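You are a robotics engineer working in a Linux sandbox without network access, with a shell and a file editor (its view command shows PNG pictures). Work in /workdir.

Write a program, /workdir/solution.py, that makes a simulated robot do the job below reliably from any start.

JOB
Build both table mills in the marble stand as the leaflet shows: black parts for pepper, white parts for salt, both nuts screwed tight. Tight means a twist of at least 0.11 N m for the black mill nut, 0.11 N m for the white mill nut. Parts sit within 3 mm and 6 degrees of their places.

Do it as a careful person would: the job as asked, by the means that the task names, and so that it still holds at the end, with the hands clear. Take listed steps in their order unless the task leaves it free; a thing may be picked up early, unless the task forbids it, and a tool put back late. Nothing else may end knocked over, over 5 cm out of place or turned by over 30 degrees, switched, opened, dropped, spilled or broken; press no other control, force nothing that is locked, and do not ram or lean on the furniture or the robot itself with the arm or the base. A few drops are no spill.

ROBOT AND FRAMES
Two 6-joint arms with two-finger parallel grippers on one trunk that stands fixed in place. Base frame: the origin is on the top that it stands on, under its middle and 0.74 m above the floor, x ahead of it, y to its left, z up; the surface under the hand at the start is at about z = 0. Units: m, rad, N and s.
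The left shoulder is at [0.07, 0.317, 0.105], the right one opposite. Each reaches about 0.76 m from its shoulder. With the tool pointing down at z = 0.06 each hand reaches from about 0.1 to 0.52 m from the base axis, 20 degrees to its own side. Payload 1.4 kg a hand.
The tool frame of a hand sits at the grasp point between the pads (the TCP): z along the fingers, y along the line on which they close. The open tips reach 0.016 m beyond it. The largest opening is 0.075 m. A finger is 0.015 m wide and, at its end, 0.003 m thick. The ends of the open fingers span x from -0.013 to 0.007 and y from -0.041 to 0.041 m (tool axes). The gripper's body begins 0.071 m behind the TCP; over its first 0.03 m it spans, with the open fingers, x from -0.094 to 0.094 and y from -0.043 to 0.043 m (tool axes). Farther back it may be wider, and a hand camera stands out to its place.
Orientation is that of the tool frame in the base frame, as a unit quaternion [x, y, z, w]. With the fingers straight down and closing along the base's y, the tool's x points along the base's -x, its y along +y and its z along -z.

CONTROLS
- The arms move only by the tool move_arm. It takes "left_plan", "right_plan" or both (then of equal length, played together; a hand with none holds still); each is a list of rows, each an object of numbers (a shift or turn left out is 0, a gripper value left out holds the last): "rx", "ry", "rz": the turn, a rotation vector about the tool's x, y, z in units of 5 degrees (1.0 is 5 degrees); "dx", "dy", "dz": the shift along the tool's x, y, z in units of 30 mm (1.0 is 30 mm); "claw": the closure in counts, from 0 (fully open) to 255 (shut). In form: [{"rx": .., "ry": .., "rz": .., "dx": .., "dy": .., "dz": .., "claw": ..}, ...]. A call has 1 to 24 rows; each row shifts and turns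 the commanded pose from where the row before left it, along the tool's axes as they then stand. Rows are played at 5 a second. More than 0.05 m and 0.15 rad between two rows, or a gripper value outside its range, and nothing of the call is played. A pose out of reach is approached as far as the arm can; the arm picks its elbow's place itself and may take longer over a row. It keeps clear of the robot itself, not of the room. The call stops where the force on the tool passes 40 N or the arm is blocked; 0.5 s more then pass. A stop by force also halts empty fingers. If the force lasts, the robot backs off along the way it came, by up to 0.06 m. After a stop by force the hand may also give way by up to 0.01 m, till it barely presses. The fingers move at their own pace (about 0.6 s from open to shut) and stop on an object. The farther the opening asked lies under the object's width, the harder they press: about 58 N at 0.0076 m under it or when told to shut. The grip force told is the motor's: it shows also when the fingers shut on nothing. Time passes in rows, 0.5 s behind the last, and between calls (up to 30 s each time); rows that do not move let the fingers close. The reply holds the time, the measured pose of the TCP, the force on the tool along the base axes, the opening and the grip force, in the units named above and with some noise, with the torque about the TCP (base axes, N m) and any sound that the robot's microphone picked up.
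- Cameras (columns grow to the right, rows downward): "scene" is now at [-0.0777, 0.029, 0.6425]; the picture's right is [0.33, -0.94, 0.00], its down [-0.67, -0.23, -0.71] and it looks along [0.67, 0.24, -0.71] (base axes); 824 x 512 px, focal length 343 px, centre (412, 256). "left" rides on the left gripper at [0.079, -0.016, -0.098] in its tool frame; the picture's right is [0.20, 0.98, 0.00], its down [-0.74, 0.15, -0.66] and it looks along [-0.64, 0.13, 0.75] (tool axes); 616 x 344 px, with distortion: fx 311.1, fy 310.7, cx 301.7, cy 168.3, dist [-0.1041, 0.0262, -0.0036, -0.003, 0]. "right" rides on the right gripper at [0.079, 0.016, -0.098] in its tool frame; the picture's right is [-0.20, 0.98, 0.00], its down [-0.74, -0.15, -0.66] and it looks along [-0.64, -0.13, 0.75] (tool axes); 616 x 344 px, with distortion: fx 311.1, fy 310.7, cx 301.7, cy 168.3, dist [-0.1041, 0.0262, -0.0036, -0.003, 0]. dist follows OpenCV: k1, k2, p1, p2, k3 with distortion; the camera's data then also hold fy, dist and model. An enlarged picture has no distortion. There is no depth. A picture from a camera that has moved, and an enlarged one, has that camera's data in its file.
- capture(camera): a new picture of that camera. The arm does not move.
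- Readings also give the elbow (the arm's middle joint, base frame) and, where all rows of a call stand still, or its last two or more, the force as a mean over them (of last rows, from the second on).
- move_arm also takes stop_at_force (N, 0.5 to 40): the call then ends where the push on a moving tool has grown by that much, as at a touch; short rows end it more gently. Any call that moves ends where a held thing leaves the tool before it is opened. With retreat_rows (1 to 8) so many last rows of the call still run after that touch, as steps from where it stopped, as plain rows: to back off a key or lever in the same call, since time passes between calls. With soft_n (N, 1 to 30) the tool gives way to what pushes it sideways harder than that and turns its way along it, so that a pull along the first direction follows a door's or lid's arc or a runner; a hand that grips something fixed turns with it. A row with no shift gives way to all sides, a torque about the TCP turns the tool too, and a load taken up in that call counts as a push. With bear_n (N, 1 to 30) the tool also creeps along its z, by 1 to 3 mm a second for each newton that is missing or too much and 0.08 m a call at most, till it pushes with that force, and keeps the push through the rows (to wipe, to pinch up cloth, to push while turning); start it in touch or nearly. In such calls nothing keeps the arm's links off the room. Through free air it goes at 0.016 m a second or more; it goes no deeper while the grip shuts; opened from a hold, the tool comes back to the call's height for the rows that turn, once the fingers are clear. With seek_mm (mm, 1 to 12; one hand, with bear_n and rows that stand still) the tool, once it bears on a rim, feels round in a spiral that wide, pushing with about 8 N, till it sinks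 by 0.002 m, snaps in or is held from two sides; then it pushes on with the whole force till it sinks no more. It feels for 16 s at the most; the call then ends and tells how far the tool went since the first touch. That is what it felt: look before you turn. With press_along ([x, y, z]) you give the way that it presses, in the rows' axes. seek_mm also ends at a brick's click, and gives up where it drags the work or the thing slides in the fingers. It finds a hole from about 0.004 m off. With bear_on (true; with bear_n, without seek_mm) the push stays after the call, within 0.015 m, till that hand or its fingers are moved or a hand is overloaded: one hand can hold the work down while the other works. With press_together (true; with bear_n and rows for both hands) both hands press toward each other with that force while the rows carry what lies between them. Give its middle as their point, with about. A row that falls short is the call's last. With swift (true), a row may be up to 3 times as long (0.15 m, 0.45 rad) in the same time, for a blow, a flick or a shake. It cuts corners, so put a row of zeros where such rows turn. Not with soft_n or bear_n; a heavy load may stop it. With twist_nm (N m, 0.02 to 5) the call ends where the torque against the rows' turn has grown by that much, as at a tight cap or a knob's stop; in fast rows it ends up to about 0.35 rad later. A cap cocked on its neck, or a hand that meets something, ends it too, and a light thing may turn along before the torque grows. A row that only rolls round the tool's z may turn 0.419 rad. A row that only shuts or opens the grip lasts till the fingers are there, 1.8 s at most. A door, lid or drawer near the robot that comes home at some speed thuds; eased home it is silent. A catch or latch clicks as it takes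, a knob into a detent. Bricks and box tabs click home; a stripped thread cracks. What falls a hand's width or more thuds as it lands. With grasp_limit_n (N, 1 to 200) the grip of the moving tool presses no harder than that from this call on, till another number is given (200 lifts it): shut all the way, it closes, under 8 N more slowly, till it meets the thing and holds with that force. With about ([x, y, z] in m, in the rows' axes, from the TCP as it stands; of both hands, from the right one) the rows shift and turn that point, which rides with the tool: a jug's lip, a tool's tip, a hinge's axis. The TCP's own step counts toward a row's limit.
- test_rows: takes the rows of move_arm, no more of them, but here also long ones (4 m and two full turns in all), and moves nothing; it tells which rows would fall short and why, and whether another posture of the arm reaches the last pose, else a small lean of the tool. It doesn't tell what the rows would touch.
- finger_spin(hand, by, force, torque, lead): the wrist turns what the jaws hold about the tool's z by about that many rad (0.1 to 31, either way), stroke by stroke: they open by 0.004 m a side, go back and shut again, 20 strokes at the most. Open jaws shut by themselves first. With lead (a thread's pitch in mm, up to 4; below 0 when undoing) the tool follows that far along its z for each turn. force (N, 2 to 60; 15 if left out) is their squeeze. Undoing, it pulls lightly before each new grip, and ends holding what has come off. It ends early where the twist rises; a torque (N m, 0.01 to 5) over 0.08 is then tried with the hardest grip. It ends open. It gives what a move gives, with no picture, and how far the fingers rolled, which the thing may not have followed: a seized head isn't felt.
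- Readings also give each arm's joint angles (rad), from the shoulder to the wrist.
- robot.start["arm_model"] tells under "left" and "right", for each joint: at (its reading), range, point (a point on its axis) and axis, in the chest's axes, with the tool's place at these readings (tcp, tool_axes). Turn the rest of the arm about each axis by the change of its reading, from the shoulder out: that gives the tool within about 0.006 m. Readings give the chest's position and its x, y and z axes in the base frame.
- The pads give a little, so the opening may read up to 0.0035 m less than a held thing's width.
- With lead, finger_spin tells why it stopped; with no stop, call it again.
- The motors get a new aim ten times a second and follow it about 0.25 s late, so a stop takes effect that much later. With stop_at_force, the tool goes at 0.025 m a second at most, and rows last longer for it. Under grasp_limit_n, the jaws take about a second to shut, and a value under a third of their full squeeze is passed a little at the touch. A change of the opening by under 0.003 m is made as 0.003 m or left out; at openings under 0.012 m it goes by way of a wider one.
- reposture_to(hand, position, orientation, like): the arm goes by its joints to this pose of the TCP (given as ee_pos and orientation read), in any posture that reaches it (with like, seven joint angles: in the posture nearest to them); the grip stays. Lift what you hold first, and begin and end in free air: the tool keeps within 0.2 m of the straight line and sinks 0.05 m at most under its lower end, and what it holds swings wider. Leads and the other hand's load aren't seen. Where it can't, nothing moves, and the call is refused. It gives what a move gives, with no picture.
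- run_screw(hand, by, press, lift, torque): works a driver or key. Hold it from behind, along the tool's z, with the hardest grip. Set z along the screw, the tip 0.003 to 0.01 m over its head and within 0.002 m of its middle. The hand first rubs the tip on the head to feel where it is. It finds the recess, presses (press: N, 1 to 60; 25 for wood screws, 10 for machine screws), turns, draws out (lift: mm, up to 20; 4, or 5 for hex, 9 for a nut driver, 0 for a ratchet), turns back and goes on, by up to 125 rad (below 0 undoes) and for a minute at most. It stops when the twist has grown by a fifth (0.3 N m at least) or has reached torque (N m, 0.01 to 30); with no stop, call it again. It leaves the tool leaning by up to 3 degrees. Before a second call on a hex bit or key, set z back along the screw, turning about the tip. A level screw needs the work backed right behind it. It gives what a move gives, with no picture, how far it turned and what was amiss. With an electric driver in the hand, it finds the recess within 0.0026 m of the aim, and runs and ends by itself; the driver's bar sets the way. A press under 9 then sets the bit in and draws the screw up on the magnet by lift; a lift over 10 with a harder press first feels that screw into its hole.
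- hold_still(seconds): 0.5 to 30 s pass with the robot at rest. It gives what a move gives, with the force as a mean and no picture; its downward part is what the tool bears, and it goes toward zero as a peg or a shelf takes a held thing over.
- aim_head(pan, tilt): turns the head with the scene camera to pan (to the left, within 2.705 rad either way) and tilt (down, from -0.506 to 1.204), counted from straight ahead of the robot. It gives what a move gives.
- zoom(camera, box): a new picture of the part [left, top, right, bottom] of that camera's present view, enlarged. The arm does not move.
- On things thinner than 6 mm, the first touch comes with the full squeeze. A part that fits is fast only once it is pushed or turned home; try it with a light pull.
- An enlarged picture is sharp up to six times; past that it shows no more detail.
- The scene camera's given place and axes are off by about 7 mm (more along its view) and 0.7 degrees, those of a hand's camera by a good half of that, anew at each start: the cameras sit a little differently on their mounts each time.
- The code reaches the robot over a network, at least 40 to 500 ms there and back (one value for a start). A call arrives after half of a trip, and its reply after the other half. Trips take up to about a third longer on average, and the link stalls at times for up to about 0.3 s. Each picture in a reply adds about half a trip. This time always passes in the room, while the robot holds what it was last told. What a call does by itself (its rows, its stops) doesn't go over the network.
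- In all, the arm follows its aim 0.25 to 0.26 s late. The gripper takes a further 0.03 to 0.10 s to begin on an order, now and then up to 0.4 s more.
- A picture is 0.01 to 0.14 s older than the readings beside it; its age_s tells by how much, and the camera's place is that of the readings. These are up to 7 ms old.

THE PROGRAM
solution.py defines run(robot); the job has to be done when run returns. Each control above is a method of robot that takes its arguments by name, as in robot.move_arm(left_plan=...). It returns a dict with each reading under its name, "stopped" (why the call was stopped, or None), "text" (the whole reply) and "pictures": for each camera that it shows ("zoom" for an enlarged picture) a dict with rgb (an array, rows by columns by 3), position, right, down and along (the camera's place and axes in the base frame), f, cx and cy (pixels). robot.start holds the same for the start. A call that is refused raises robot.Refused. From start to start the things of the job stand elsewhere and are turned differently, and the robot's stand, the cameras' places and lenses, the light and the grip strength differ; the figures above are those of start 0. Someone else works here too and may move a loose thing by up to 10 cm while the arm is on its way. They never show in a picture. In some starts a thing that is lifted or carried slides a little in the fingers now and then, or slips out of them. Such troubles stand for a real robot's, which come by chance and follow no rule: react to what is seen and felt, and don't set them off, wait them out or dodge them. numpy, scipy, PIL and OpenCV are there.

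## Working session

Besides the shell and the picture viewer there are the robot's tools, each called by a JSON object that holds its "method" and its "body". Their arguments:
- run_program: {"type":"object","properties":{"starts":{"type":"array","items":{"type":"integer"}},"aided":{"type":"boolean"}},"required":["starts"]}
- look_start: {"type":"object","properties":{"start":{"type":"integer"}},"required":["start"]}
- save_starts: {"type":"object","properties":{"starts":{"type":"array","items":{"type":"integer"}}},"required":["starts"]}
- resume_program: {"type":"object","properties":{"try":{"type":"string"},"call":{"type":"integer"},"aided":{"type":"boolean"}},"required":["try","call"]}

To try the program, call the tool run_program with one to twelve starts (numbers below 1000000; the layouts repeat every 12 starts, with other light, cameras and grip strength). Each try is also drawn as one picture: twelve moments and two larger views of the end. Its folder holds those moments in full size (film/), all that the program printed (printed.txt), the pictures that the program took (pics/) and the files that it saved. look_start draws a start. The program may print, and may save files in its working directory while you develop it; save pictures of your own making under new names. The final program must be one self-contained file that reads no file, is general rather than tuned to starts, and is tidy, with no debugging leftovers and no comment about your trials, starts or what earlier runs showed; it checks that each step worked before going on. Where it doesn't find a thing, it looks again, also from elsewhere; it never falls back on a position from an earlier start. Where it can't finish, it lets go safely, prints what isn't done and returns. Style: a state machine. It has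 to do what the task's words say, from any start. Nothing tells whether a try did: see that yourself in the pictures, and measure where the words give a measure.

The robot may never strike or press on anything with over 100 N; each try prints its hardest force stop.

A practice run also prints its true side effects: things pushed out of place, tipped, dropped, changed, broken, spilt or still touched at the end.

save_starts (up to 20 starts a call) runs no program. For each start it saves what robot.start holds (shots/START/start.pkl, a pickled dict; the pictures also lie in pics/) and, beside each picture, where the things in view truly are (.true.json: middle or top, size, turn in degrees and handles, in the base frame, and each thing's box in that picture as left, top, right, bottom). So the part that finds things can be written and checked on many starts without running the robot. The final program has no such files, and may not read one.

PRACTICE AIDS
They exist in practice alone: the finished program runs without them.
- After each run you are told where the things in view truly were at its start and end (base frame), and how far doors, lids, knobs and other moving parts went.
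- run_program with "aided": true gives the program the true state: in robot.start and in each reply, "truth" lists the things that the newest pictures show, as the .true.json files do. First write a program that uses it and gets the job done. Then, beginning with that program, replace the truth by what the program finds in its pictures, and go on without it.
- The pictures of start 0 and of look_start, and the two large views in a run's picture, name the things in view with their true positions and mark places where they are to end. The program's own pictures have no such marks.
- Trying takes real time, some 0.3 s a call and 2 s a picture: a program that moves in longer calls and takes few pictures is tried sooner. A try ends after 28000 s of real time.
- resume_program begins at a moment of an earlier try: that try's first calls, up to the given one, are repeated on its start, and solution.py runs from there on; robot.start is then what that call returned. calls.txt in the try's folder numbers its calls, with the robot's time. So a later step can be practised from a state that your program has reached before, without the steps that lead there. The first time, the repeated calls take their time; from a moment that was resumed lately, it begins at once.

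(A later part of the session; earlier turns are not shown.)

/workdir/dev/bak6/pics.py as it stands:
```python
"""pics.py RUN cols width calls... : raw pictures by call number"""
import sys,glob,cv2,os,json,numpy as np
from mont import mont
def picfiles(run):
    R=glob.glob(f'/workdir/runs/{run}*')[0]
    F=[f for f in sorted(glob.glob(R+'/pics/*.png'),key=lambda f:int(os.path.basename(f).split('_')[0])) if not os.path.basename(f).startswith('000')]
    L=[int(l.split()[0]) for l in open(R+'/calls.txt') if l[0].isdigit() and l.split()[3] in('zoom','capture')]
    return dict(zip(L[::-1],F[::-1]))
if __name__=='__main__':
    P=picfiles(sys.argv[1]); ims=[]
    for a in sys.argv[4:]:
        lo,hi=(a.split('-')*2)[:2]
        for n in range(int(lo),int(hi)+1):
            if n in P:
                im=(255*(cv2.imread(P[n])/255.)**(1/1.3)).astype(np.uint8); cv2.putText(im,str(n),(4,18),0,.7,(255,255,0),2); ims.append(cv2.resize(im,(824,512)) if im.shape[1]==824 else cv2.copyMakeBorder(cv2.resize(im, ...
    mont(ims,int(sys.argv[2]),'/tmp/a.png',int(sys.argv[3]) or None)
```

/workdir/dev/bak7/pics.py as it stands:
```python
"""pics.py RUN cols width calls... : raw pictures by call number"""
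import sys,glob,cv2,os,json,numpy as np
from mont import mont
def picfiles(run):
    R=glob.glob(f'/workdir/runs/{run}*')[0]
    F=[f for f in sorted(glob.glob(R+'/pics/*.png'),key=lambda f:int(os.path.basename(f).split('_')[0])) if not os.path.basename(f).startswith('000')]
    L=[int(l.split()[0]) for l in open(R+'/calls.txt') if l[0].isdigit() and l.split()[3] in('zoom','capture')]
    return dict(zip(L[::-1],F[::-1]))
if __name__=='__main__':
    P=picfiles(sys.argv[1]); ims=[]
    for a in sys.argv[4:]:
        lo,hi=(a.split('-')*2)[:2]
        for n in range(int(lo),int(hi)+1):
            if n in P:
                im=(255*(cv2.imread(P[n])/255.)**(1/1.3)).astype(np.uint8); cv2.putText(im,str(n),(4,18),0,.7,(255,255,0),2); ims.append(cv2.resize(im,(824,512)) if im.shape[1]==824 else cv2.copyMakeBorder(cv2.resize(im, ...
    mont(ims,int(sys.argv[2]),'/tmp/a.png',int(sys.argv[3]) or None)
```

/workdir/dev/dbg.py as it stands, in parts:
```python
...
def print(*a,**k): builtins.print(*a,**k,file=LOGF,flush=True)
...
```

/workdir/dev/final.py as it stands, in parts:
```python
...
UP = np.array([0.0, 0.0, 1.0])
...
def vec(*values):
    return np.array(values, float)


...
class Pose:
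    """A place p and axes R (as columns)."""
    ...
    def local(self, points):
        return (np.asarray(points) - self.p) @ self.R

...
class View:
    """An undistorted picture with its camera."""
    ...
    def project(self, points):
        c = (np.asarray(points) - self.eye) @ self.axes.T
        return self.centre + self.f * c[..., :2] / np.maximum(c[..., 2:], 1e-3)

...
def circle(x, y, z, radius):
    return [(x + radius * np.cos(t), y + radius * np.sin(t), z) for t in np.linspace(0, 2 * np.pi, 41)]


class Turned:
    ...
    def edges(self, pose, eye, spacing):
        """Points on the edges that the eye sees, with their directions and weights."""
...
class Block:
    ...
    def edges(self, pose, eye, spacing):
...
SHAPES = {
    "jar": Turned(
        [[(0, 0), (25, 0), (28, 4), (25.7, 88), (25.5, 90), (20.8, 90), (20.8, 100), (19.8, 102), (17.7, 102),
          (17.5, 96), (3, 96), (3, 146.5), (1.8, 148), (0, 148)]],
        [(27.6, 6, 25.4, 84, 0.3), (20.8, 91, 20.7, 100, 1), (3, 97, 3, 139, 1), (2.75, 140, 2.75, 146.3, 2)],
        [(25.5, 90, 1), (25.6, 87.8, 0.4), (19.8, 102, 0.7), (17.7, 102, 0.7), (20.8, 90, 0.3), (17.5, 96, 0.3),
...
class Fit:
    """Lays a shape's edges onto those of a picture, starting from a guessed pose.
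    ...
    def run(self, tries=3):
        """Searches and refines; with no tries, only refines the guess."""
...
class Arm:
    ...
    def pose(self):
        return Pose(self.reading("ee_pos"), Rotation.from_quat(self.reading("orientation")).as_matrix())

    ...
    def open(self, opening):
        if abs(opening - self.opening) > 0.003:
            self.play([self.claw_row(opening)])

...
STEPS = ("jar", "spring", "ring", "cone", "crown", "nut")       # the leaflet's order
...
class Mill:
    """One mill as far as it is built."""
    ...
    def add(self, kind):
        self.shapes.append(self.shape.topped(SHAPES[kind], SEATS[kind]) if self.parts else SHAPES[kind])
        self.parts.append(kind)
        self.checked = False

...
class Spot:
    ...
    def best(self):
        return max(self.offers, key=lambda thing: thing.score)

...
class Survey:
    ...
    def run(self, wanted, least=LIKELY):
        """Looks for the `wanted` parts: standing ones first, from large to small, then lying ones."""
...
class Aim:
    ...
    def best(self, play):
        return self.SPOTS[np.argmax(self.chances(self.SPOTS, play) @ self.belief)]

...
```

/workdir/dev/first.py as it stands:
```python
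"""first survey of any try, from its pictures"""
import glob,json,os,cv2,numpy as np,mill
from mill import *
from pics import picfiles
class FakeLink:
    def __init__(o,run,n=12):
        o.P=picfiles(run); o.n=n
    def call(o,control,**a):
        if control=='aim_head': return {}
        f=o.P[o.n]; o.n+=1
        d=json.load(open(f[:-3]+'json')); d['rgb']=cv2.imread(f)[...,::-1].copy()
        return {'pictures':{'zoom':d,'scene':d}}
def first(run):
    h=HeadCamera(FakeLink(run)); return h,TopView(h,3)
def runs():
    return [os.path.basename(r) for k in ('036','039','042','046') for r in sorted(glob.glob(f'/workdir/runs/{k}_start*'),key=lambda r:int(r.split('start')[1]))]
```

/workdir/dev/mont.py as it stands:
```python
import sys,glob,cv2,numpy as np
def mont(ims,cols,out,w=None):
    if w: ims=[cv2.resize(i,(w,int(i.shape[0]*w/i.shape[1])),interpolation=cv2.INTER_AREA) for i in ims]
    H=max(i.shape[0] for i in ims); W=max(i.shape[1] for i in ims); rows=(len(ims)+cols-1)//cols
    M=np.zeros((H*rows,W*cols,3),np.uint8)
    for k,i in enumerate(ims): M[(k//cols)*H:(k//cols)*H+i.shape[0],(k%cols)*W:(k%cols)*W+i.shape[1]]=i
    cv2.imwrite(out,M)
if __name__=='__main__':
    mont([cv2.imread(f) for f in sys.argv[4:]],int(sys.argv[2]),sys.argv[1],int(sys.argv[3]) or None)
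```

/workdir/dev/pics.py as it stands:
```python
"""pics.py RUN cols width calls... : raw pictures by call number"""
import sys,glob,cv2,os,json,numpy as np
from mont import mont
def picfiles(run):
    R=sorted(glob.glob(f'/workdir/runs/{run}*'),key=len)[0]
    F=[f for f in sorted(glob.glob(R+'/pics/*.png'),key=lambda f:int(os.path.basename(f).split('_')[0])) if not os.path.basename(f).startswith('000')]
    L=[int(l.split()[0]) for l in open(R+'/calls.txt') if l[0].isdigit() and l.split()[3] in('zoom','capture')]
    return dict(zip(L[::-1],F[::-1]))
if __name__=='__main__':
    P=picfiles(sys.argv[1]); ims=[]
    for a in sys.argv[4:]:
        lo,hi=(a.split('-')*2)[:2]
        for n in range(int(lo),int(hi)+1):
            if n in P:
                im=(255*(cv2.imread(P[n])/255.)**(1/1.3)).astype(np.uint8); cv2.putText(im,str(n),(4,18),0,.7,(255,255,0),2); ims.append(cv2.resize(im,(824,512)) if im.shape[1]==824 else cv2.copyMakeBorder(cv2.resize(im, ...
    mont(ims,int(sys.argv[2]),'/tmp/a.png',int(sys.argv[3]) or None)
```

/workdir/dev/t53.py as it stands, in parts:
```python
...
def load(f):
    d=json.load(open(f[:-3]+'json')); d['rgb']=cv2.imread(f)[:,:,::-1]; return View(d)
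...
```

```bash
cd /workdir/dev; cat p9_fit.py
```

```text
# ---------------------------------------------------------------------------------- fitting parts in

class Gauge:
    """Tells where a part is in its mill's frame. Each camera measures well across its line of sight."""

    def __init__(self, crew, mill, kind):
        self.crew, self.arm, self.mill, self.kind, self.part = crew, crew.left, mill, kind, SHAPES[kind]
        self.key = 0.044 if kind == "crown" else 0.0        # the height on the part that has to meet its mate
        self.cameras, self.vantages = [self.arm.camera], []
        self.seen, self.bias = {}, {}       # by camera: where it sees the mill, and how it misplaces the held part
        self.place, self.scores = None, []  # of the last reading
        self.frame = Pose(mill.well)        # the mill, in the left arm's readings
        self.upright = UP @ self.arm.pose.R         # in the tool's frame, as it was planned
        self.neighbours = [(other.shape, Pose(other.well - mill.well))
                           for other in crew.world.mills if other.parts and other is not mill]
        place = crew.world.stand.shifted(-mill.well)
        stand = Block(place.point(STAND.corners) / MM,
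                      [(place.point(line) / MM, weight) for line, weight in STAND.lines])
        if kind == "jar":
            self.base, self.span, self.marks = stand, (-0.02, 0.02), np.array(circle(0, 0, 0.01, 0.05))
        else:
            self.base = mill.shapes[STEPS.index(kind) - 1]
            self.span, self.marks = (0.02, 0.16), np.array(circle(0, 0, 0.07, 0.028) + circle(0, 0, 0.15, 0.02))
        self.scene = Group([(self.base, ORIGIN)] + self.neighbours + [(stand, ORIGIN)] * (kind != "jar"))

    def expected(self):
        return self.frame.inverse() * self.arm.pose * self.arm.grip

    def fingers(self, place):
        """The left fingers for a camera that sees the mill at `place`."""
        return [(shape, place * self.frame.inverse() * pose) for shape, pose in self.arm.fingers()]

    def screens(self, camera, place):
        """What may hide mill or part from this camera, which sees the mill at `place`."""
        neighbours = [(shape, place * pose) for shape, pose in self.neighbours]
        return neighbours + [self.arm.body(0.7)] * (camera is self.crew.head)

    def fit_mill(self, camera, part, close, guesses):
        """Fits the mill, in a picture that also holds the part, by guesses (pose, spread, tilt) till one does well."""
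        place, spread, _ = guesses[0]
        part = place * part
        marks = place.point(self.marks)
        if close:
            marks = [part.on_axis(-0.025), part.on_axis(0.028), place.on_axis(GATES[self.kind][0][0] - 0.02)]
        view = camera.look(np.vstack([marks, part.point(self.part.corners)]), 2 * np.max(spread))
        screens = self.screens(camera, place) + self.fingers(place) + [(self.part, part)]
        best = None
        for guess in guesses:
            if best is None or best.score < 0.75:
                fit = Fit(view, self.base, *guess, screens, self.span).run()
                best = fit if best is None or fit.score > best.score + 0.06 else best
        return best

    def first_sight(self, camera, part):
        """Guesses for the mill, from a picture of the whole stand. A camera errs most in where it points."""
        own = camera is self.arm.camera
        well = self.frame if own else Pose(self.mill.well)
        view = camera.look(well.point(self.scene.corners), 0.02)
        screens = self.fingers(well) + [(self.part, well * part)] + [self.arm.body(0.7)] * (not own)
        pose = rough_fit(view, self.scene, well, screens, np.mean(self.span)).pose
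        thought, seen = (place.on_axis(np.mean(self.span)) - view.eye for place in (well, pose))
        aimed = well.turned(turn_onto(thought, seen), view.eye)
        sight = aimed.p - view.eye
        guesses = [(aimed, lopsided(sight, 0.008, 0.003), lopsided(sight, 0.05, 0.03)), (pose, 0.003, 0.02)]
        return guesses[::-1] if own else guesses

    def find_mill(self, camera, part):
        """The fit of the mill for this camera; the part should be at this pose on it."""
        own = camera is self.arm.camera
        if camera not in self.seen:
            fit = self.fit_mill(camera, part, False, self.first_sight(camera, part))
            self.seen[camera] = fit.pose
        elif own:
            fit = self.fit_mill(camera, part, False, [(self.frame, 0.003, 0.015)])
        if not own:
            guesses = [(self.seen[camera], vec(0.002, 0.002, rise), 0.004) for rise in (0.0004, 0.0015)]
            fit = self.fit_mill(camera, part, self.kind != "jar", guesses)
        if fit.score < 0.45:
            del self.seen[camera]
            return None
        self.seen[camera] = fit.pose
        self.frame = fit.pose if own else self.frame
        return fit

    def find_hand(self, camera, base, spread):
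        """Where the mill would be, going by the left fingers in another camera's picture; None if they don't show."""
        tool = base.pose * self.frame.inverse() * self.arm.pose
        shape = finger_pair(1 if tool.local(base.view.eye)[1] > 0 else -1, self.arm.opening)
        screens = self.screens(camera, base.pose) + [(self.base, base.pose), (self.part, base.pose * self.expected())]
        fit = Fit(base.view, shape, tool, spread, 0.015, screens).run()
        self.hand = fit  #DBG
        return fit.pose * tool.inverse() * base.pose if fit.score > 0.5 else None

    def find_part(self, camera, base, guess, sights, held):
        """Fits the part in the mill's picture; near the line on which another camera saw it, if one did."""
        jar = self.kind == "jar"
        narrow, wide, tilt = (0.008, 0.014, 0.1) if jar else (0.003, 0.012, 0.04)
        for guess, eye, _ in list(sights.values())[:1]:
            line = base.pose.R @ (guess.p - eye)
            narrow, wide, tilt = lopsided(line, 0.003, 0.001), lopsided(line, 0.012, 0.002), 0.03
        hand = held and not jar and self.find_hand(camera, base, wide)
        place, mill = hand or base.pose, (self.base, base.pose)
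        screens = self.screens(camera, base.pose) + self.fingers(place) + [mill]
        if held and self.kind == "spring":
            fit = CoilFit(base.view, mill, place * guess, (narrow + wide) / 2, tilt, screens).run()
            return fit if fit.score > 0.33 else None
        searches = [(wide, 0.42 if jar else 0.52)] if held else []
        if hand or jar or not held or len(self.scores) > 1:
            searches.insert(0, (narrow, 0.36 if held and jar else 0.42))
        for spread, least in searches:
            fit = Fit(base.view, self.part, place * guess, spread, tilt, screens).run()
            if fit.score > least:
                return fit
        return None

    def read(self, resting=None):
        """The part's pose: of the held part, or of one that should be `resting` at this height."""
        arm, sights, held = self.arm, {}, resting is None
        expected = self.expected if held else lambda: Pose(UP * resting)
        for camera in self.cameras:
            own = camera is arm.camera
            if own and self.kind == "jar":
                if held:
                    arm.review_grip()
                continue
            base = self.find_mill(camera, expected())
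            if own and held:
                part = arm.review_grip([(self.base, self.frame)])
            else:
                part = base and self.find_part(camera, base, expected(), sights, held)
            if base and part:
                eye = base.pose.local(base.view.eye)
                sights[camera] = base.pose.inverse() * part.pose, eye, min(base.score, part.score)
            self.log(camera, base, base and part)  #DBG
        self.scores = [score for *_, score in sights.values()]
        if not sights:
            raise Gone(f"the {self.kind} is not seen at the {self.mill}")
        if held and len(sights) == 1:
            sights = {camera: (pose.shifted(-self.bias.get(camera, np.zeros(3))), *rest)
                      for camera, (pose, *rest) in sights.items()}
        play = 0.004 if held else 0.0005 if self.kind == "nut" else 0.0015
        pose = self.place = self.fuse(sights.values(), expected(), play)
        if held:
            if angle_between(pose.axis @ arm.pose.R, self.upright) > 0.3:
                raise Trouble(f"the {self.kind} has turned in the fingers")
            if len(sights) > 1:
                self.bias = {camera: seen.on_axis(self.key) - pose.on_axis(self.key)
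                             for camera, (seen, *_) in sights.items()}
            part = arm.pose * arm.grip
            self.frame = Pose.along(part.p, self.frame.R @ (expected().axis + UP - pose.axis))
            self.frame = self.frame.shifted(part.on_axis(self.key) - self.frame.point(pose.on_axis(self.key)))
        return pose

    def sees(self, resting, witnesses):
        """Whether this many cameras see the part about this height, one of them clearly."""
            self.read(resting)
        return len(self.scores) >= witnesses and max(self.scores) > 0.56

    def fuse(self, sights, prior, play):
        """Joins the cameras' poses, each weighed by what it can tell, with a prior that has `play` sideways."""
        weights = [np.diag(1 / vec(play, play, 0.006) ** 2)], [np.eye(3) / 0.06 ** 2]
        values = [prior.on_axis(self.key)], [prior.axis]
        for pose, eye, score in sights:
            distance, way = norm(pose.p - eye), unit(pose.on_axis(self.key) - eye)
            along, sideways = np.outer(way, way), np.outer(*[unit(np.cross(way, UP))] * 2)
            blur, depth_blur = 0.00015 + 0.0005 * distance, 0.015 * distance
            weights[0].append(score ** 2 * ((np.eye(3) - along) / blur ** 2 + along / depth_blur ** 2))
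            weights[1].append(score ** 2 * (sideways / 0.01 ** 2 + (np.eye(3) - sideways) / 0.04 ** 2))
            values[0].append(pose.on_axis(self.key))
            values[1].append(pose.axis)
        point, axis = (np.linalg.solve(sum(W), sum(w @ v for w, v in zip(W, V))) for W, V in zip(weights, values))
        return Pose.along(point - unit(axis) * self.key, unit(axis))

    @property
    def spot(self):
        """How far off the mill's axis the part was last seen."""
        return at_height(self.place.on_axis(self.key), 0)

    def tool_for(self, height, spot):
        """The tool's pose that brings the held part squarely to this height."""
        held = self.arm.pose * self.arm.grip
        turn, key = turn_onto(held.axis, self.frame.axis), held.on_axis(self.key)
        turn *= np.clip(1 - 0.012 / (norm(turn) + 1e-9), 0, 1)
        return self.arm.pose.turned(turn, key).shifted(spot + UP * (height + self.key) - self.frame.local(key))


class Aim:
    """Where a mill's axis lies in a gauge's readings, which are a little off; each try at a gate tells more."""

    SPOTS = np.stack(grid(*[np.linspace(-4, 4, 33) * MM] * 2, [0.0]), axis=1)

    def __init__(self):
        self.belief = (1 + (norm(self.SPOTS) / (1.6 * MM)) ** 2) ** -2.5

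    def chances(self, spots, play):
        """Of getting through from each of these spots, for each place that the axis may have."""
        return 0.5 + 0.5 * np.tanh((play - cdist(spots, self.SPOTS)) / (0.5 * MM))

    def best(self, play):
        return self.SPOTS[np.argmax(self.chances(self.SPOTS, play) @ self.belief)]

    def note(self, spot, play, passed):
        chance = self.chances(spot[None], play)[0]
        self.belief *= 0.15 + (chance if passed else 1 - chance)


class Fitter:
    """Fits the part in the left hand into its mill, and screws nuts down."""

    PUSH = 0.0055       # how far past a gate a part is told to go
    SAFE = 20           # N; the force that stops a part's moves over a mill
    SWING = 1.6         # of one stroke at a nut
    NUT_HOLD, NUT_OPENING = 0.007, 0.04

    def __init__(self, crew):
        self.crew, self.world, self.arm = crew, crew.world, crew.left

    def berth(self, mill, kind, grip):
        """A posture that holds a part, gripped like this, over its mill; None if there is none."""
        if grip.axis[2] > -0.7 or grip.axis[0] > 0.05 or abs(grip.local(TIPS)[2] - HOLDS[kind]) > 0.015:
            return None
        spins = TURNS + self.crew.chance.uniform(0, 0.17)
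        stations = [(HOVERS[kind], 0.0), (GATES[kind][0][0], 0.0), (RELEASES[kind] + 0.003, 0.0)]
        stations += [(SEATS[kind], -self.SWING * share) for share in (0.33, 0.67, 1.0)] * (kind == "nut")
        upright = Pose.along(np.zeros(3), grip.axis).R.T
        R = np.array([[rot(UP * (spin + swing)) @ upright for _, swing in stations] for spin in spins])
        p = mill.well + np.array([UP * height for height, _ in stations]) - R @ grip.p
        planner = self.crew.planner(self.arm, 2 * SHAPES[kind].radius + 0.02, without=(mill, STAND))
        q, slack, room = planner.judge(p, R)
        cost = planner.discomfort(slack, room) + 0.5 * np.abs(q[:, 0, 5] + q[:, -1, 5])
        if kind == "jar":
            cost += 1.5 * planner.hiding(q[:, 1], mill.well + circle(0, 0, 0.014, 0.04)[::4], self.crew.head.whole.eye)
        else:       # the left camera should look across the right one, which looks along y
            cost += 0.8 * unit(R[:, 0] @ self.arm.camera.sight * vec(1, 1, 0))[:, 1] ** 2
        order = [i for i in np.argsort(cost)[:8] if room[i] > 0]
        allowed = (i for i in order if self.arm.reaches(list(map(Pose, p[i], R[i]))))
        return q[next(allowed, order[0]), 0] if order else None

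    def approach(self, mill, kind, posture):
        """Brings the left hand over a mill and has that watched."""
        self.crew.travel(self.arm, posture)
        gauge = Gauge(self.crew, mill, kind)
        self.watch(gauge)
        return gauge

    def watch(self, gauge):
        """Brings the right camera to a new place that shows the mill from the side; if need be, the head helps."""
        crew, mill, jar = self.crew, gauge.mill, gauge.kind == "jar"
        heights = (0.1, 0.125, 0.148, 0.155 + gauge.part.height / 2)
        shaft = [(0.02 * (-1) ** i, 0, z) for i, z in enumerate(heights)]
        points = mill.well + (circle(0, 0, 0.014, 0.03)[:40:5] if jar else shaft)
        others = [other.well for other in self.world.mills if other.parts and other is not mill]
        screens = self.world.solids(without=(mill, STAND)) + [self.arm.body(0.5)]
        screens += [(drum(18, 160), Pose(well)) for well in others]
        partner = crew.head.whole.eye if jar else self.arm.pose.point(self.arm.camera.place)
        for leans in ((0.25, 0.4, 0.55), (0.6, 0.75, 0.9))[not jar:]:
            posture = crew.planner(crew.right, WIDEST).vantage(points, screens, others, leans, partner, gauge.vantages)
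            if posture is not None:
                break
        gauge.cameras, gauge.seen = [self.arm.camera], {}
        if jar or posture is None or gauge.vantages:
            gauge.cameras.append(crew.head)
        if posture is not None:
            gauge.cameras.insert(1, crew.right.camera)
            crew.right.open(WIDEST)
            crew.travel(crew.right, posture)
            gauge.vantages.append(crew.right.pose.point(crew.right.camera.place))

    def hover(self, mill, kind, height):
        """Opens the left hand; gives a posture over the mill from which it could grip the part at this height."""
        self.arm.open(2 * SHAPES[kind].radius + 0.02)
        for lean in (0.35, 0.45, 0.55, 0.65)[kind == "jar":]:
            posture = self.berth(mill, kind, tips_at(UP * height, pointing(0.0, lean)).inverse())
            if posture is not None:
                return posture
        raise Trouble(f"the left hand cannot get at the {kind} of the {mill}")

    def move_part(self, gauge, height, aim):
        """Moves the part to this height and toward the aim; a small miss only in part, as the joints stick and slip."""
        miss = gauge.spot - aim
        goal = gauge.tool_for(height, aim + 0.3 * miss * (norm(miss) < 0.0025))
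        self.arm.slide(goal, step=0.006, stop_at_force=self.SAFE)
        self.arm.check_load()
        gauge.read()

    def align(self, gauge, gate, aim, play):
        """Brings the part in line just over a gate, sinking a little with each correction."""
        tolerance = max(0.8 * play, 0.9 * MM)
        for clear in (0.011, 0.008, 0.006, 0.005, 0.004, 0.004, 0.004, None):
            miss, tilt, over = norm(gauge.spot - aim), angle_between(gauge.place.axis, UP), gauge.place.p[2] - gate
            if max(miss / tolerance, tilt / 0.035) < (1 if clear else 2.5) and 0.001 < over < 0.009:
                return
            if clear:
                self.move_part(gauge, gate + np.clip(over, 0.004, clear), aim)
        raise Trouble(f"the {gauge.kind} does not come in line with the {gauge.mill}")

    def peck(self, gauge, rise, shift, sink):
        """Lifts the part, shifts it and pushes it down; tells whether the force stopped that."""
        steps = [UP * rise * t for t in (0, 0.5, 1)] + [shift + UP * (rise - sink * t) for t in (0, 0, 0.4, 0.7, 1)]
        stopped = self.arm.play(self.arm.rows([self.arm.pose.shifted(step) for step in steps]), stop_at_force=self.SAFE)
        self.arm.check_load()
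        gauge.read()
        return stopped

    def pass_gate(self, gauge, gate, play, aim):
        """Tries the part at a gate with short pushes, each time where it most likely gets through."""
        for _ in range(4):
            self.align(gauge, gate, aim.best(play), play)
            if play > 3 * MM:
                return
            rise, sink = 0.0, gauge.place.p[2] - gate + self.PUSH
            for _ in range(4):
                stopped = self.peck(gauge, rise, 0.8 * (aim.best(play) - gauge.spot), sink)
                passed = gauge.place.p[2] < gate - 0.002
                aim.note(gauge.spot, play, passed)
                if passed:
                    return
                if stopped:
                    break
                rise = sink = self.PUSH + 0.004
            self.lift(gauge, 0.005 + self.PUSH * (not stopped))
        raise Trouble(f"the {gauge.kind} keeps catching on the {gauge.mill}")

    def lift(self, gauge, rise):
        self.arm.slide(self.arm.pose.shifted(UP * rise), step=0.004)
        gauge.read()

    def sight(self, gauge):
        """The first reading of the held part, by two cameras; for a jar, one will do in the end."""
        for attempt in range(5):
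            if attempt in (2, 4):
                self.watch(gauge)
            self.arm.check_load()
                gauge.read()
            if len(gauge.scores) > (gauge.kind != "jar" or attempt < 2):
                return gauge.place
        raise Trouble(f"no two cameras see the {gauge.kind} over the {gauge.mill}")

    def insert(self, gauge):
        """Takes the part through its gates and down to where it is let go; higher if it has slid up in the fingers."""
        kind, aim, height = gauge.kind, Aim(), self.sight(gauge).p[2]
        for gate, play in GATES[kind]:
            if gate < height + 0.003:
                self.pass_gate(gauge, gate, play, aim)
        slid = np.clip(HOLDS[kind] - self.arm.grip.local(TIPS)[2], 0, 0.005) * (kind in ("spring", "cone"))
        if gauge.place.p[2] > RELEASES[kind] + slid + 0.0015:
            goal = gauge.tool_for(RELEASES[kind] + slid - 0.001, (gauge.spot + aim.best(play)) / 2)
            self.arm.slide(goal, step=0.004, stop_at_force=12)

    def fit_in(self, gauge):
        arm, kind = self.arm, gauge.kind
        self.insert(gauge)
        if kind == "nut":
            self.start_thread(gauge)
        arm.let_go()
        gauge.mill.add(kind)
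        if kind != "nut":
            arm.slide(arm.pose.shifted(-arm.pose.axis * 0.05), step=0.008)

    def seated(self, gauge, witnesses):
        """Whether a part sits in its place, rather than at a gate. At least this many cameras have to see it."""
        low = SEATS[gauge.kind]
        high, places = RELEASES["nut"] if gauge.kind == "nut" else low, {}
        for attempt in range(3):
            if attempt:
                self.watch(gauge)
            for height in [high] + [gate for gate, _ in GATES[gauge.kind] if gate > high + 0.005]:
                if max(places, default=0.0) < 1.2 and gauge.sees(height, witnesses):
                    places[sum(gauge.scores) + 0.1 * (height == high)] = gauge.place
            if places:
                place = gauge.place = places[max(places)]
                in_line = norm(place.p[:2]) < 0.004 and angle_between(place.axis, UP) < 0.1
                return in_line and low - 0.007 < place.p[2] < high + 0.003
        raise Gone(f"the {gauge.kind} is not seen on the {gauge.mill}")

    def arc(self, frame, angle, step):
        """The poses that turn the hand about the mill's axis."""
        return [self.arm.pose.turned(frame.axis * turn, frame.p)
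                for turn in np.linspace(0, angle, int(abs(angle) / step) + 2)]

    def pressed_stroke(self, frame, press, twist):
        """Presses the held nut along the mill's axis and turns it; tells whether the twist stopped that at once."""
        arm, before = self.arm, self.arm.pose
        down = [float(v) for v in -frame.axis @ arm.pose.R]
        rows = arm.rows([arm.pose] * 5 + self.arc(frame, -self.SWING, 0.085))
        stopped = arm.play(rows, bear_n=press, press_along=down, twist_nm=twist)
        if not stopped:
            arm.slide(arm.pose.shifted(UP * press * 0.4 * MM))
        self.turned = norm(rotvec_of(arm.pose.R @ before.R.T))  #DBG
        return stopped and norm(rotvec_of(arm.pose.R @ before.R.T)) < 0.35

    def start_thread(self, gauge):
        """Turns the nut onto its thread, and tries it with a light pull."""
        self.pressed_stroke(gauge.frame, 5, 0.3)
        self.arm.check_load()
        self.arm.slide(self.arm.pose.shifted(UP * 0.004), step=0.002, stop_at_force=10)
        if gauge.read().p[2] > RELEASES["nut"] + 0.0015:
            raise Trouble(f"the nut did not take the thread of the {gauge.mill}")
        self.arm.slide(self.arm.pose.shifted(-UP * 0.003), step=0.002, stop_at_force=8)

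    def aim_at_nut(self, gauge, height, axes):
        """Sets the open fingers round the nut; tells how high the nut is."""
        for _ in range(5):
            height = gauge.read(resting=height).p[2]
            goal = tips_at(gauge.frame.on_axis(height + self.NUT_HOLD), axes)
            miss = norm(goal.p - self.arm.pose.p)
            if miss > 0.0015:
                self.arm.slide(goal, step=0.005, stop_at_force=12 if miss > 0.004 else None)
            if miss < 0.004 and norm(goal.p - self.arm.pose.p) < 0.002:
                return height
        raise Trouble(f"the fingers do not get round the nut of the {gauge.mill}")

    def screw(self, mill):
        """Runs the nut down with light strokes; then presses, so that the jar holds, and turns till the twist rises."""
        self.crew.travel(self.arm, self.hover(mill, "nut", self.NUT_HOLD))
        arm, gauge = self.arm, Gauge(self.crew, mill, "nut")
        arm.open(self.NUT_OPENING)
        heights = [gauge.read(resting=RELEASES["nut"] - 0.003).p[2]]
        axes = rot(turn_onto(UP, gauge.frame.axis)) @ arm.pose.R
        heights.append(self.aim_at_nut(gauge, heights[-1], axes))
        while heights[-1] > SEATS["nut"] + 0.0011 and (len(heights) < 8 or heights[-1] < heights[-7] - 0.0005):
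            arc = self.arc(gauge.frame, -self.SWING, 0.146)
            rows = [arm.claw_row(0.0), *arm.rows(arc), arm.claw_row(self.NUT_OPENING), *arm.rows(arc[::-1])]
            arm.play(rows, grasp_limit_n=GRIP_FORCE)
            self.report(heights[-1], False, False)  #DBG
            heights.append(self.aim_at_nut(gauge, heights[-1], axes))
        stops, nut = 0, Thing("nut", mill.colour, Pose(mill.well))
        for press in np.minimum(np.linspace(13, 25, 30), 19):
            arm.take(nut, gauge.frame * Pose(UP * heights[-1]), GRIP_FORCE + 10)
            stops = stops + 1 if self.pressed_stroke(gauge.frame, press, 0.33) else 0
            self.report(heights[-1], press, stops)  #DBG
            arm.open(self.NUT_OPENING)
            arm.load = None
            if stops == 2:
                if heights[-1] > SEATS["nut"] + 0.002:
                    raise Trouble(f"the nut of the {mill} jams above its seat")
                arm.slide(arm.pose.shifted(0.04 * UP - 0.02 * arm.pose.axis), step=0.01)
                mill.tight = True
                return
            back = rotvec_of(axes @ arm.pose.R.T) @ gauge.frame.axis
            lift = UP * max(0.0, heights[-1] + self.NUT_HOLD + 0.002 - gauge.frame.local(arm.pose.point(TIPS))[2])
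            arm.play(arm.rows([arm.pose] + [pose.shifted(lift) for pose in self.arc(gauge.frame, back, 0.146)]))
            heights.append(self.aim_at_nut(gauge, heights[-1], axes))
        raise Trouble(f"the nut of the {mill} does not get tight")
```

View /workdir/runs/054_start127/film.png

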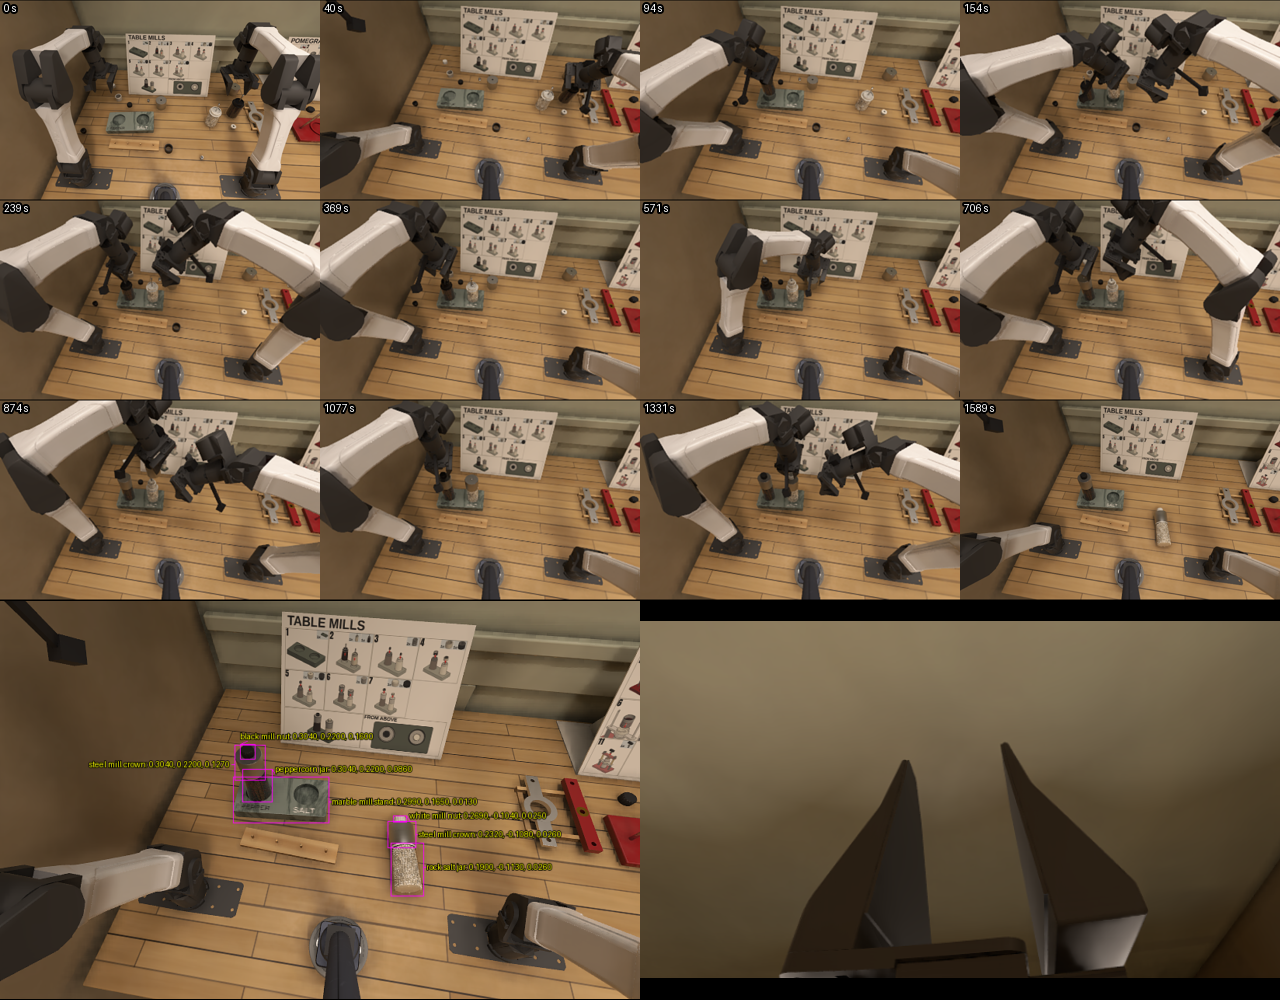

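```bash
cd /workdir/dev; cat cl.sh; awk '$2+0>1170 && $2+0<1480' ../runs/054_start127/calls.txt | head -3 | cut -c1-300; awk '$2+0>1200 && $2+0<1420 && $4!="zoom"' ../runs/054_start127/calls.txt | cut -c1-170 | sed 's/  */ /g' | head -90
```

```text
#!/bin/sh
# cl.sh RUN from to : compact call list
awk -v a=$2 -v b=$3 '$1>=a&&$1<=b{print $1,$2,$4}' /workdir/runs/$1*/calls.txt | awk '{ if($3!=p){ if(p!="") printf "%s-%s%s ", a, l, substr(p,1,1); a=$1; p=$3; t=$2}; l=$1 } END{print a,l,p}'
1023 1170.7 s move_arm
1024 1171.5 s move_arm
1025 1172.5 s move_arm
1040 1200.6 s move_arm
1041 1203.6 s move_arm
1043 1204.8 s move_arm
1044 1206.7 s move_arm
1045 1208.9 s move_arm
1046 1210.0 s move_arm
1047 1211.0 s move_arm
1049 1212.2 s move_arm
1050 1214.1 s move_arm
1051 1216.5 s move_arm
1052 1217.5 s move_arm
1053 1219.3 s move_arm
1054 1222.3 s move_arm
1056 1223.9 s move_arm
1057 1224.0 s test_rows
1058 1228.0 s move_arm
1061 1228.8 s test_rows
1062 1230.8 s move_arm
1064 1232.7 s move_arm
1066 1234.4 s move_arm
1068 1235.5 s move_arm
1070 1236.6 s move_arm
1072 1238.7 s move_arm
1073 1240.2 s move_arm
1075 1240.5 s test_rows
1076 1244.4 s move_arm
1077 1248.5 s move_arm
1084 1257.0 s move_arm
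1088 1259.0 s move_arm
1092 1260.9 s move_arm
1096 1264.2 s move_arm
1100 1267.5 s move_arm
1104 1270.8 s move_arm
1108 1274.0 s move_arm
1112 1276.4 s move_arm
1116 1278.4 s move_arm
1120 1280.7 s move_arm
1124 1282.9 s move_arm
1128 1286.2 s move_arm
1132 1289.6 s move_arm
1136 1292.9 s move_arm
1140 1296.1 s move_arm
1144 1298.3 s move_arm
1148 1300.4 s move_arm
1152 1302.5 s move_arm
1156 1305.7 s move_arm
1160 1309.0 s move_arm
1164 1312.2 s move_arm
1168 1315.4 s move_arm
1172 1317.7 s move_arm
1176 1319.7 s move_arm
1180 1321.8 s move_arm
1184 1324.9 s move_arm
1188 1328.1 s move_arm
1192 1331.4 s move_arm
1196 1334.6 s move_arm
1200 1337.1 s move_arm
1204 1339.7 s move_arm
1205 1343.9 s move_arm
1217 1347.9 s test_rows
1218 1349.2 s move_arm
1219 1353.2 s move_arm
1226 1361.9 s move_arm
1230 1363.8 s move_arm
1234 1365.8 s move_arm
1238 1367.8 s move_arm
1242 1369.8 s move_arm
1246 1371.7 s move_arm
1250 1374.9 s move_arm
1254 1378.1 s move_arm
1258 1381.3 s move_arm
1262 1384.5 s move_arm
1266 1386.9 s move_arm
1270 1388.9 s move_arm
1274 1390.8 s move_arm
1278 1394.0 s move_arm
1282 1397.1 s move_arm
1286 1403.7 s move_arm
1287 1404.5 s move_arm
1288 1405.7 s move_arm
1292 1408.6 s move_arm
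1293 1412.6 s move_arm
```

```bash
cd /workdir/dev; python pics.py 054_start127 4 450 1093 1095 1097 1099 1105 1107 1133 1135 1251 1253 1283 1285 1289 1291 1275 1277
```

```text
(no output)
```

View /tmp/a.png

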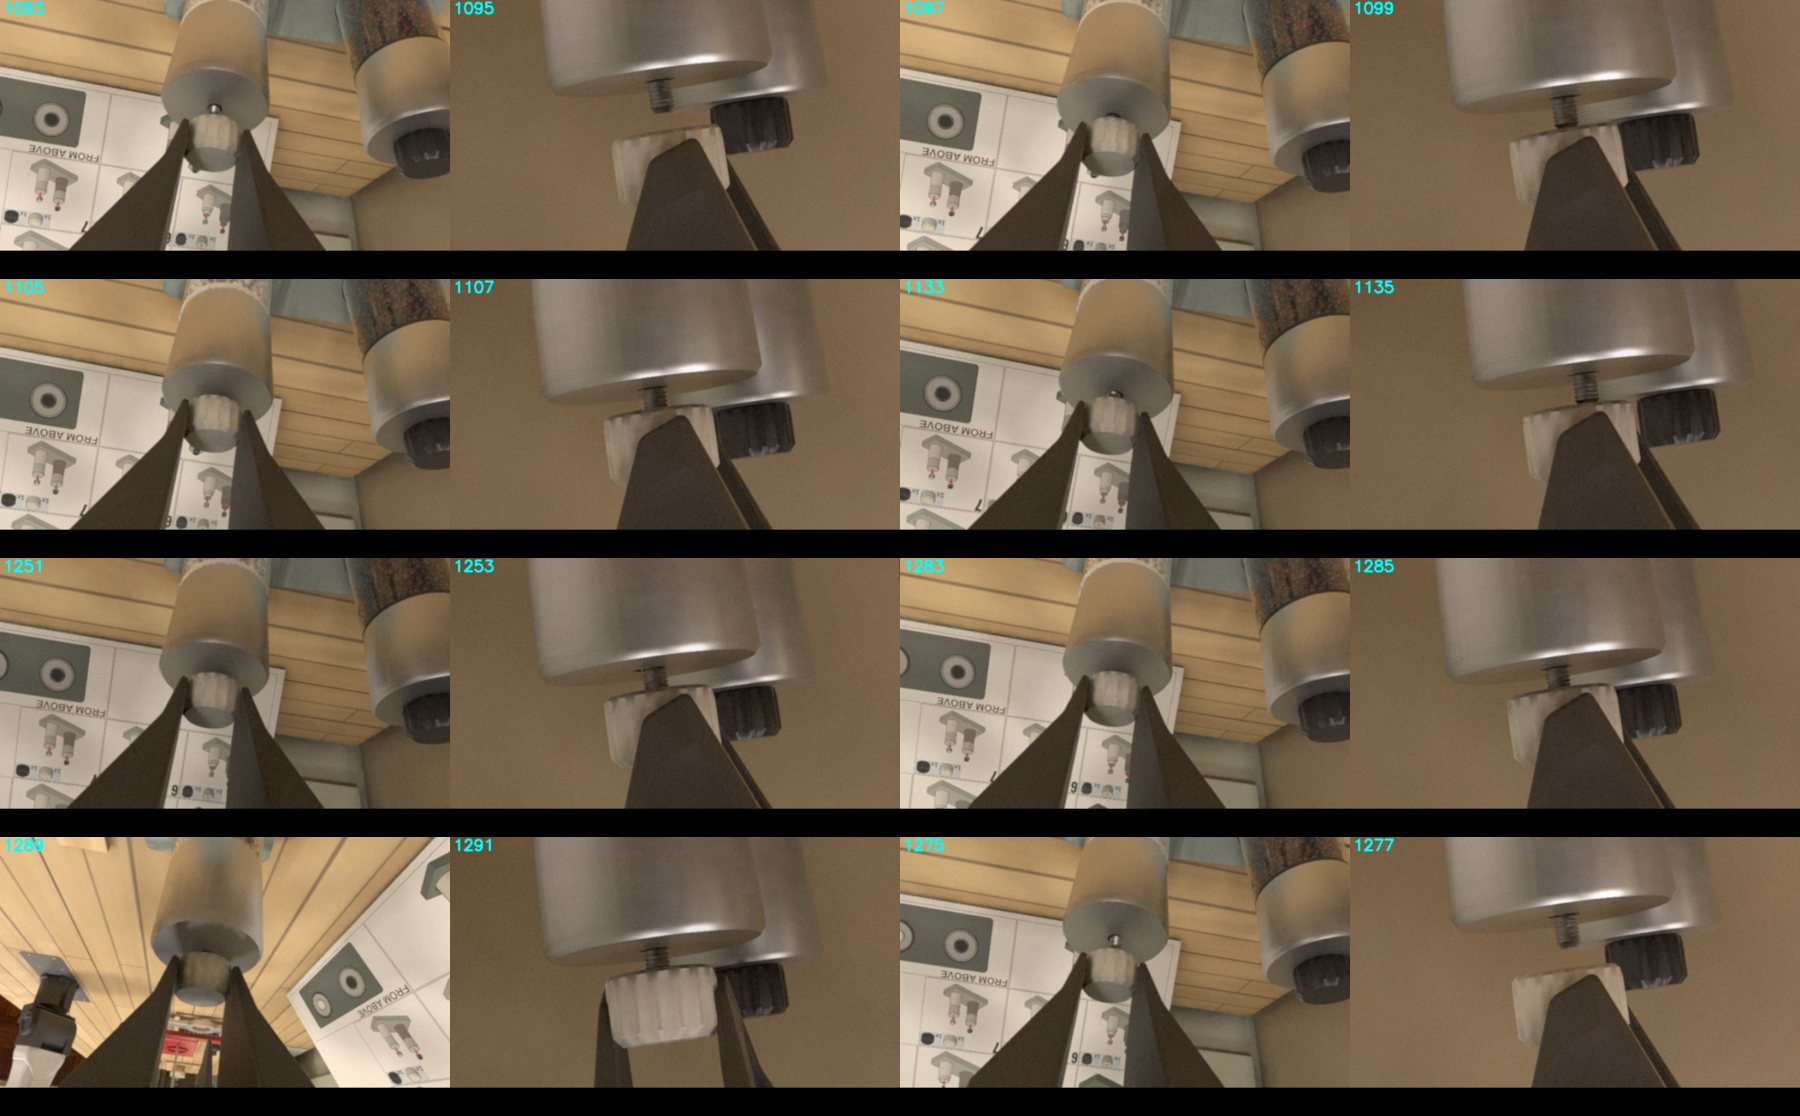

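```bash
cd /workdir/dev; cat > t84.py <<'E'
from first import *
from mont import mont
import dbg
P=picfiles('054_start127')
def view(n):
    d=json.load(open(P[n][:-3]+'json')); d['rgb']=cv2.imread(P[n])[...,::-1].copy(); return View(d)
m=Mill('white')
for k in STEPS[:5]: m.add(k)
well=vec(.3105,.1105,.012); ims=[]
for n in (1095,1099,1107,1253,1285,1291,1105,1283):
    v=view(n); best=None
    for dz in (-.008,0,.008):
      for dx in (-.01,0,.01):
        f=Fit(v,m.shape,Pose(well+UP*dz+vec(dx,0,0)),.006,.04,span=(.02,.16)).run(4)
        if best is None or f.score>best.score: best=f
    g=Fit(v,SHAPES['nut'],best.pose*Pose(UP*.148),.004,.04,[(m.shape,best.pose)]).run(4)
    print(n,round(best.score,2),best.pose.p*1000,best.pose.axis*100,round(g.score,2),best.pose.local(g.pose.p)*1000,best.pose.local(v.eye)*1000)
    im=v.rgb[...,::-1].astype(np.uint8).copy()
    for f,c in ((best,(0,255,0)),(g,(255,0,255))):
        for u in v.project(f.edges(f.pose)[0]): cv2.circle(im,(int(u[0]),int(u[1])),1,c,-1)
    ims.append(im)
mont(ims,3,'/tmp/a.png',600)
E
python t84.py
```

```text
1095 0.52 [301.6 112.   39.9] [ 4.6  1.6 99.9] 0.54 [ -4.3   5.1 155.2] [ -76.3 -238.8  139.8]
1099 0.48 [303.1 111.4  39.8] [ 3.9  1.8 99.9] 0.53 [ -3.    4.9 150.8] [ -76.7 -238.6  140. ]
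1107 0.47 [301.5 103.4  39.4] [-4.2  3.8 99.8] 0.43 [  7.4  -1.1 148.6] [ -63.6 -233.5  141.3]
1253 0.51 [303.3 108.1  39. ] [ 4.6  2.3 99.9] 0.53 [ -4.4   5.8 148.3] [ -68.5 -237.5  139.9]
1285 0.53 [305.1 113.2  39.5] [ 4.2  2.2 99.9] 0.53 [ -5.1   3.4 148.1] [ -69.6 -242.2  139.9]
1291 0.48 [301.5  99.3  39.1] [-4.1  4.  99.8] 0.47 [  6.8  -4.3 148.2] [ -53.9 -230.8  141.4]
1105 0.58 [311.1 121.4  10.3] [ 0.4 -3.2 99.9] 0.6 [  0.7  -0.5 145.6] [-111.8  -18.4  227.9]
1283 0.61 [309.1 123.6  10. ] [  1.4  -2.6 100. ] 0.61 [  0.5  -0.3 145.8] [-115.5  -15.9  222.1]
```

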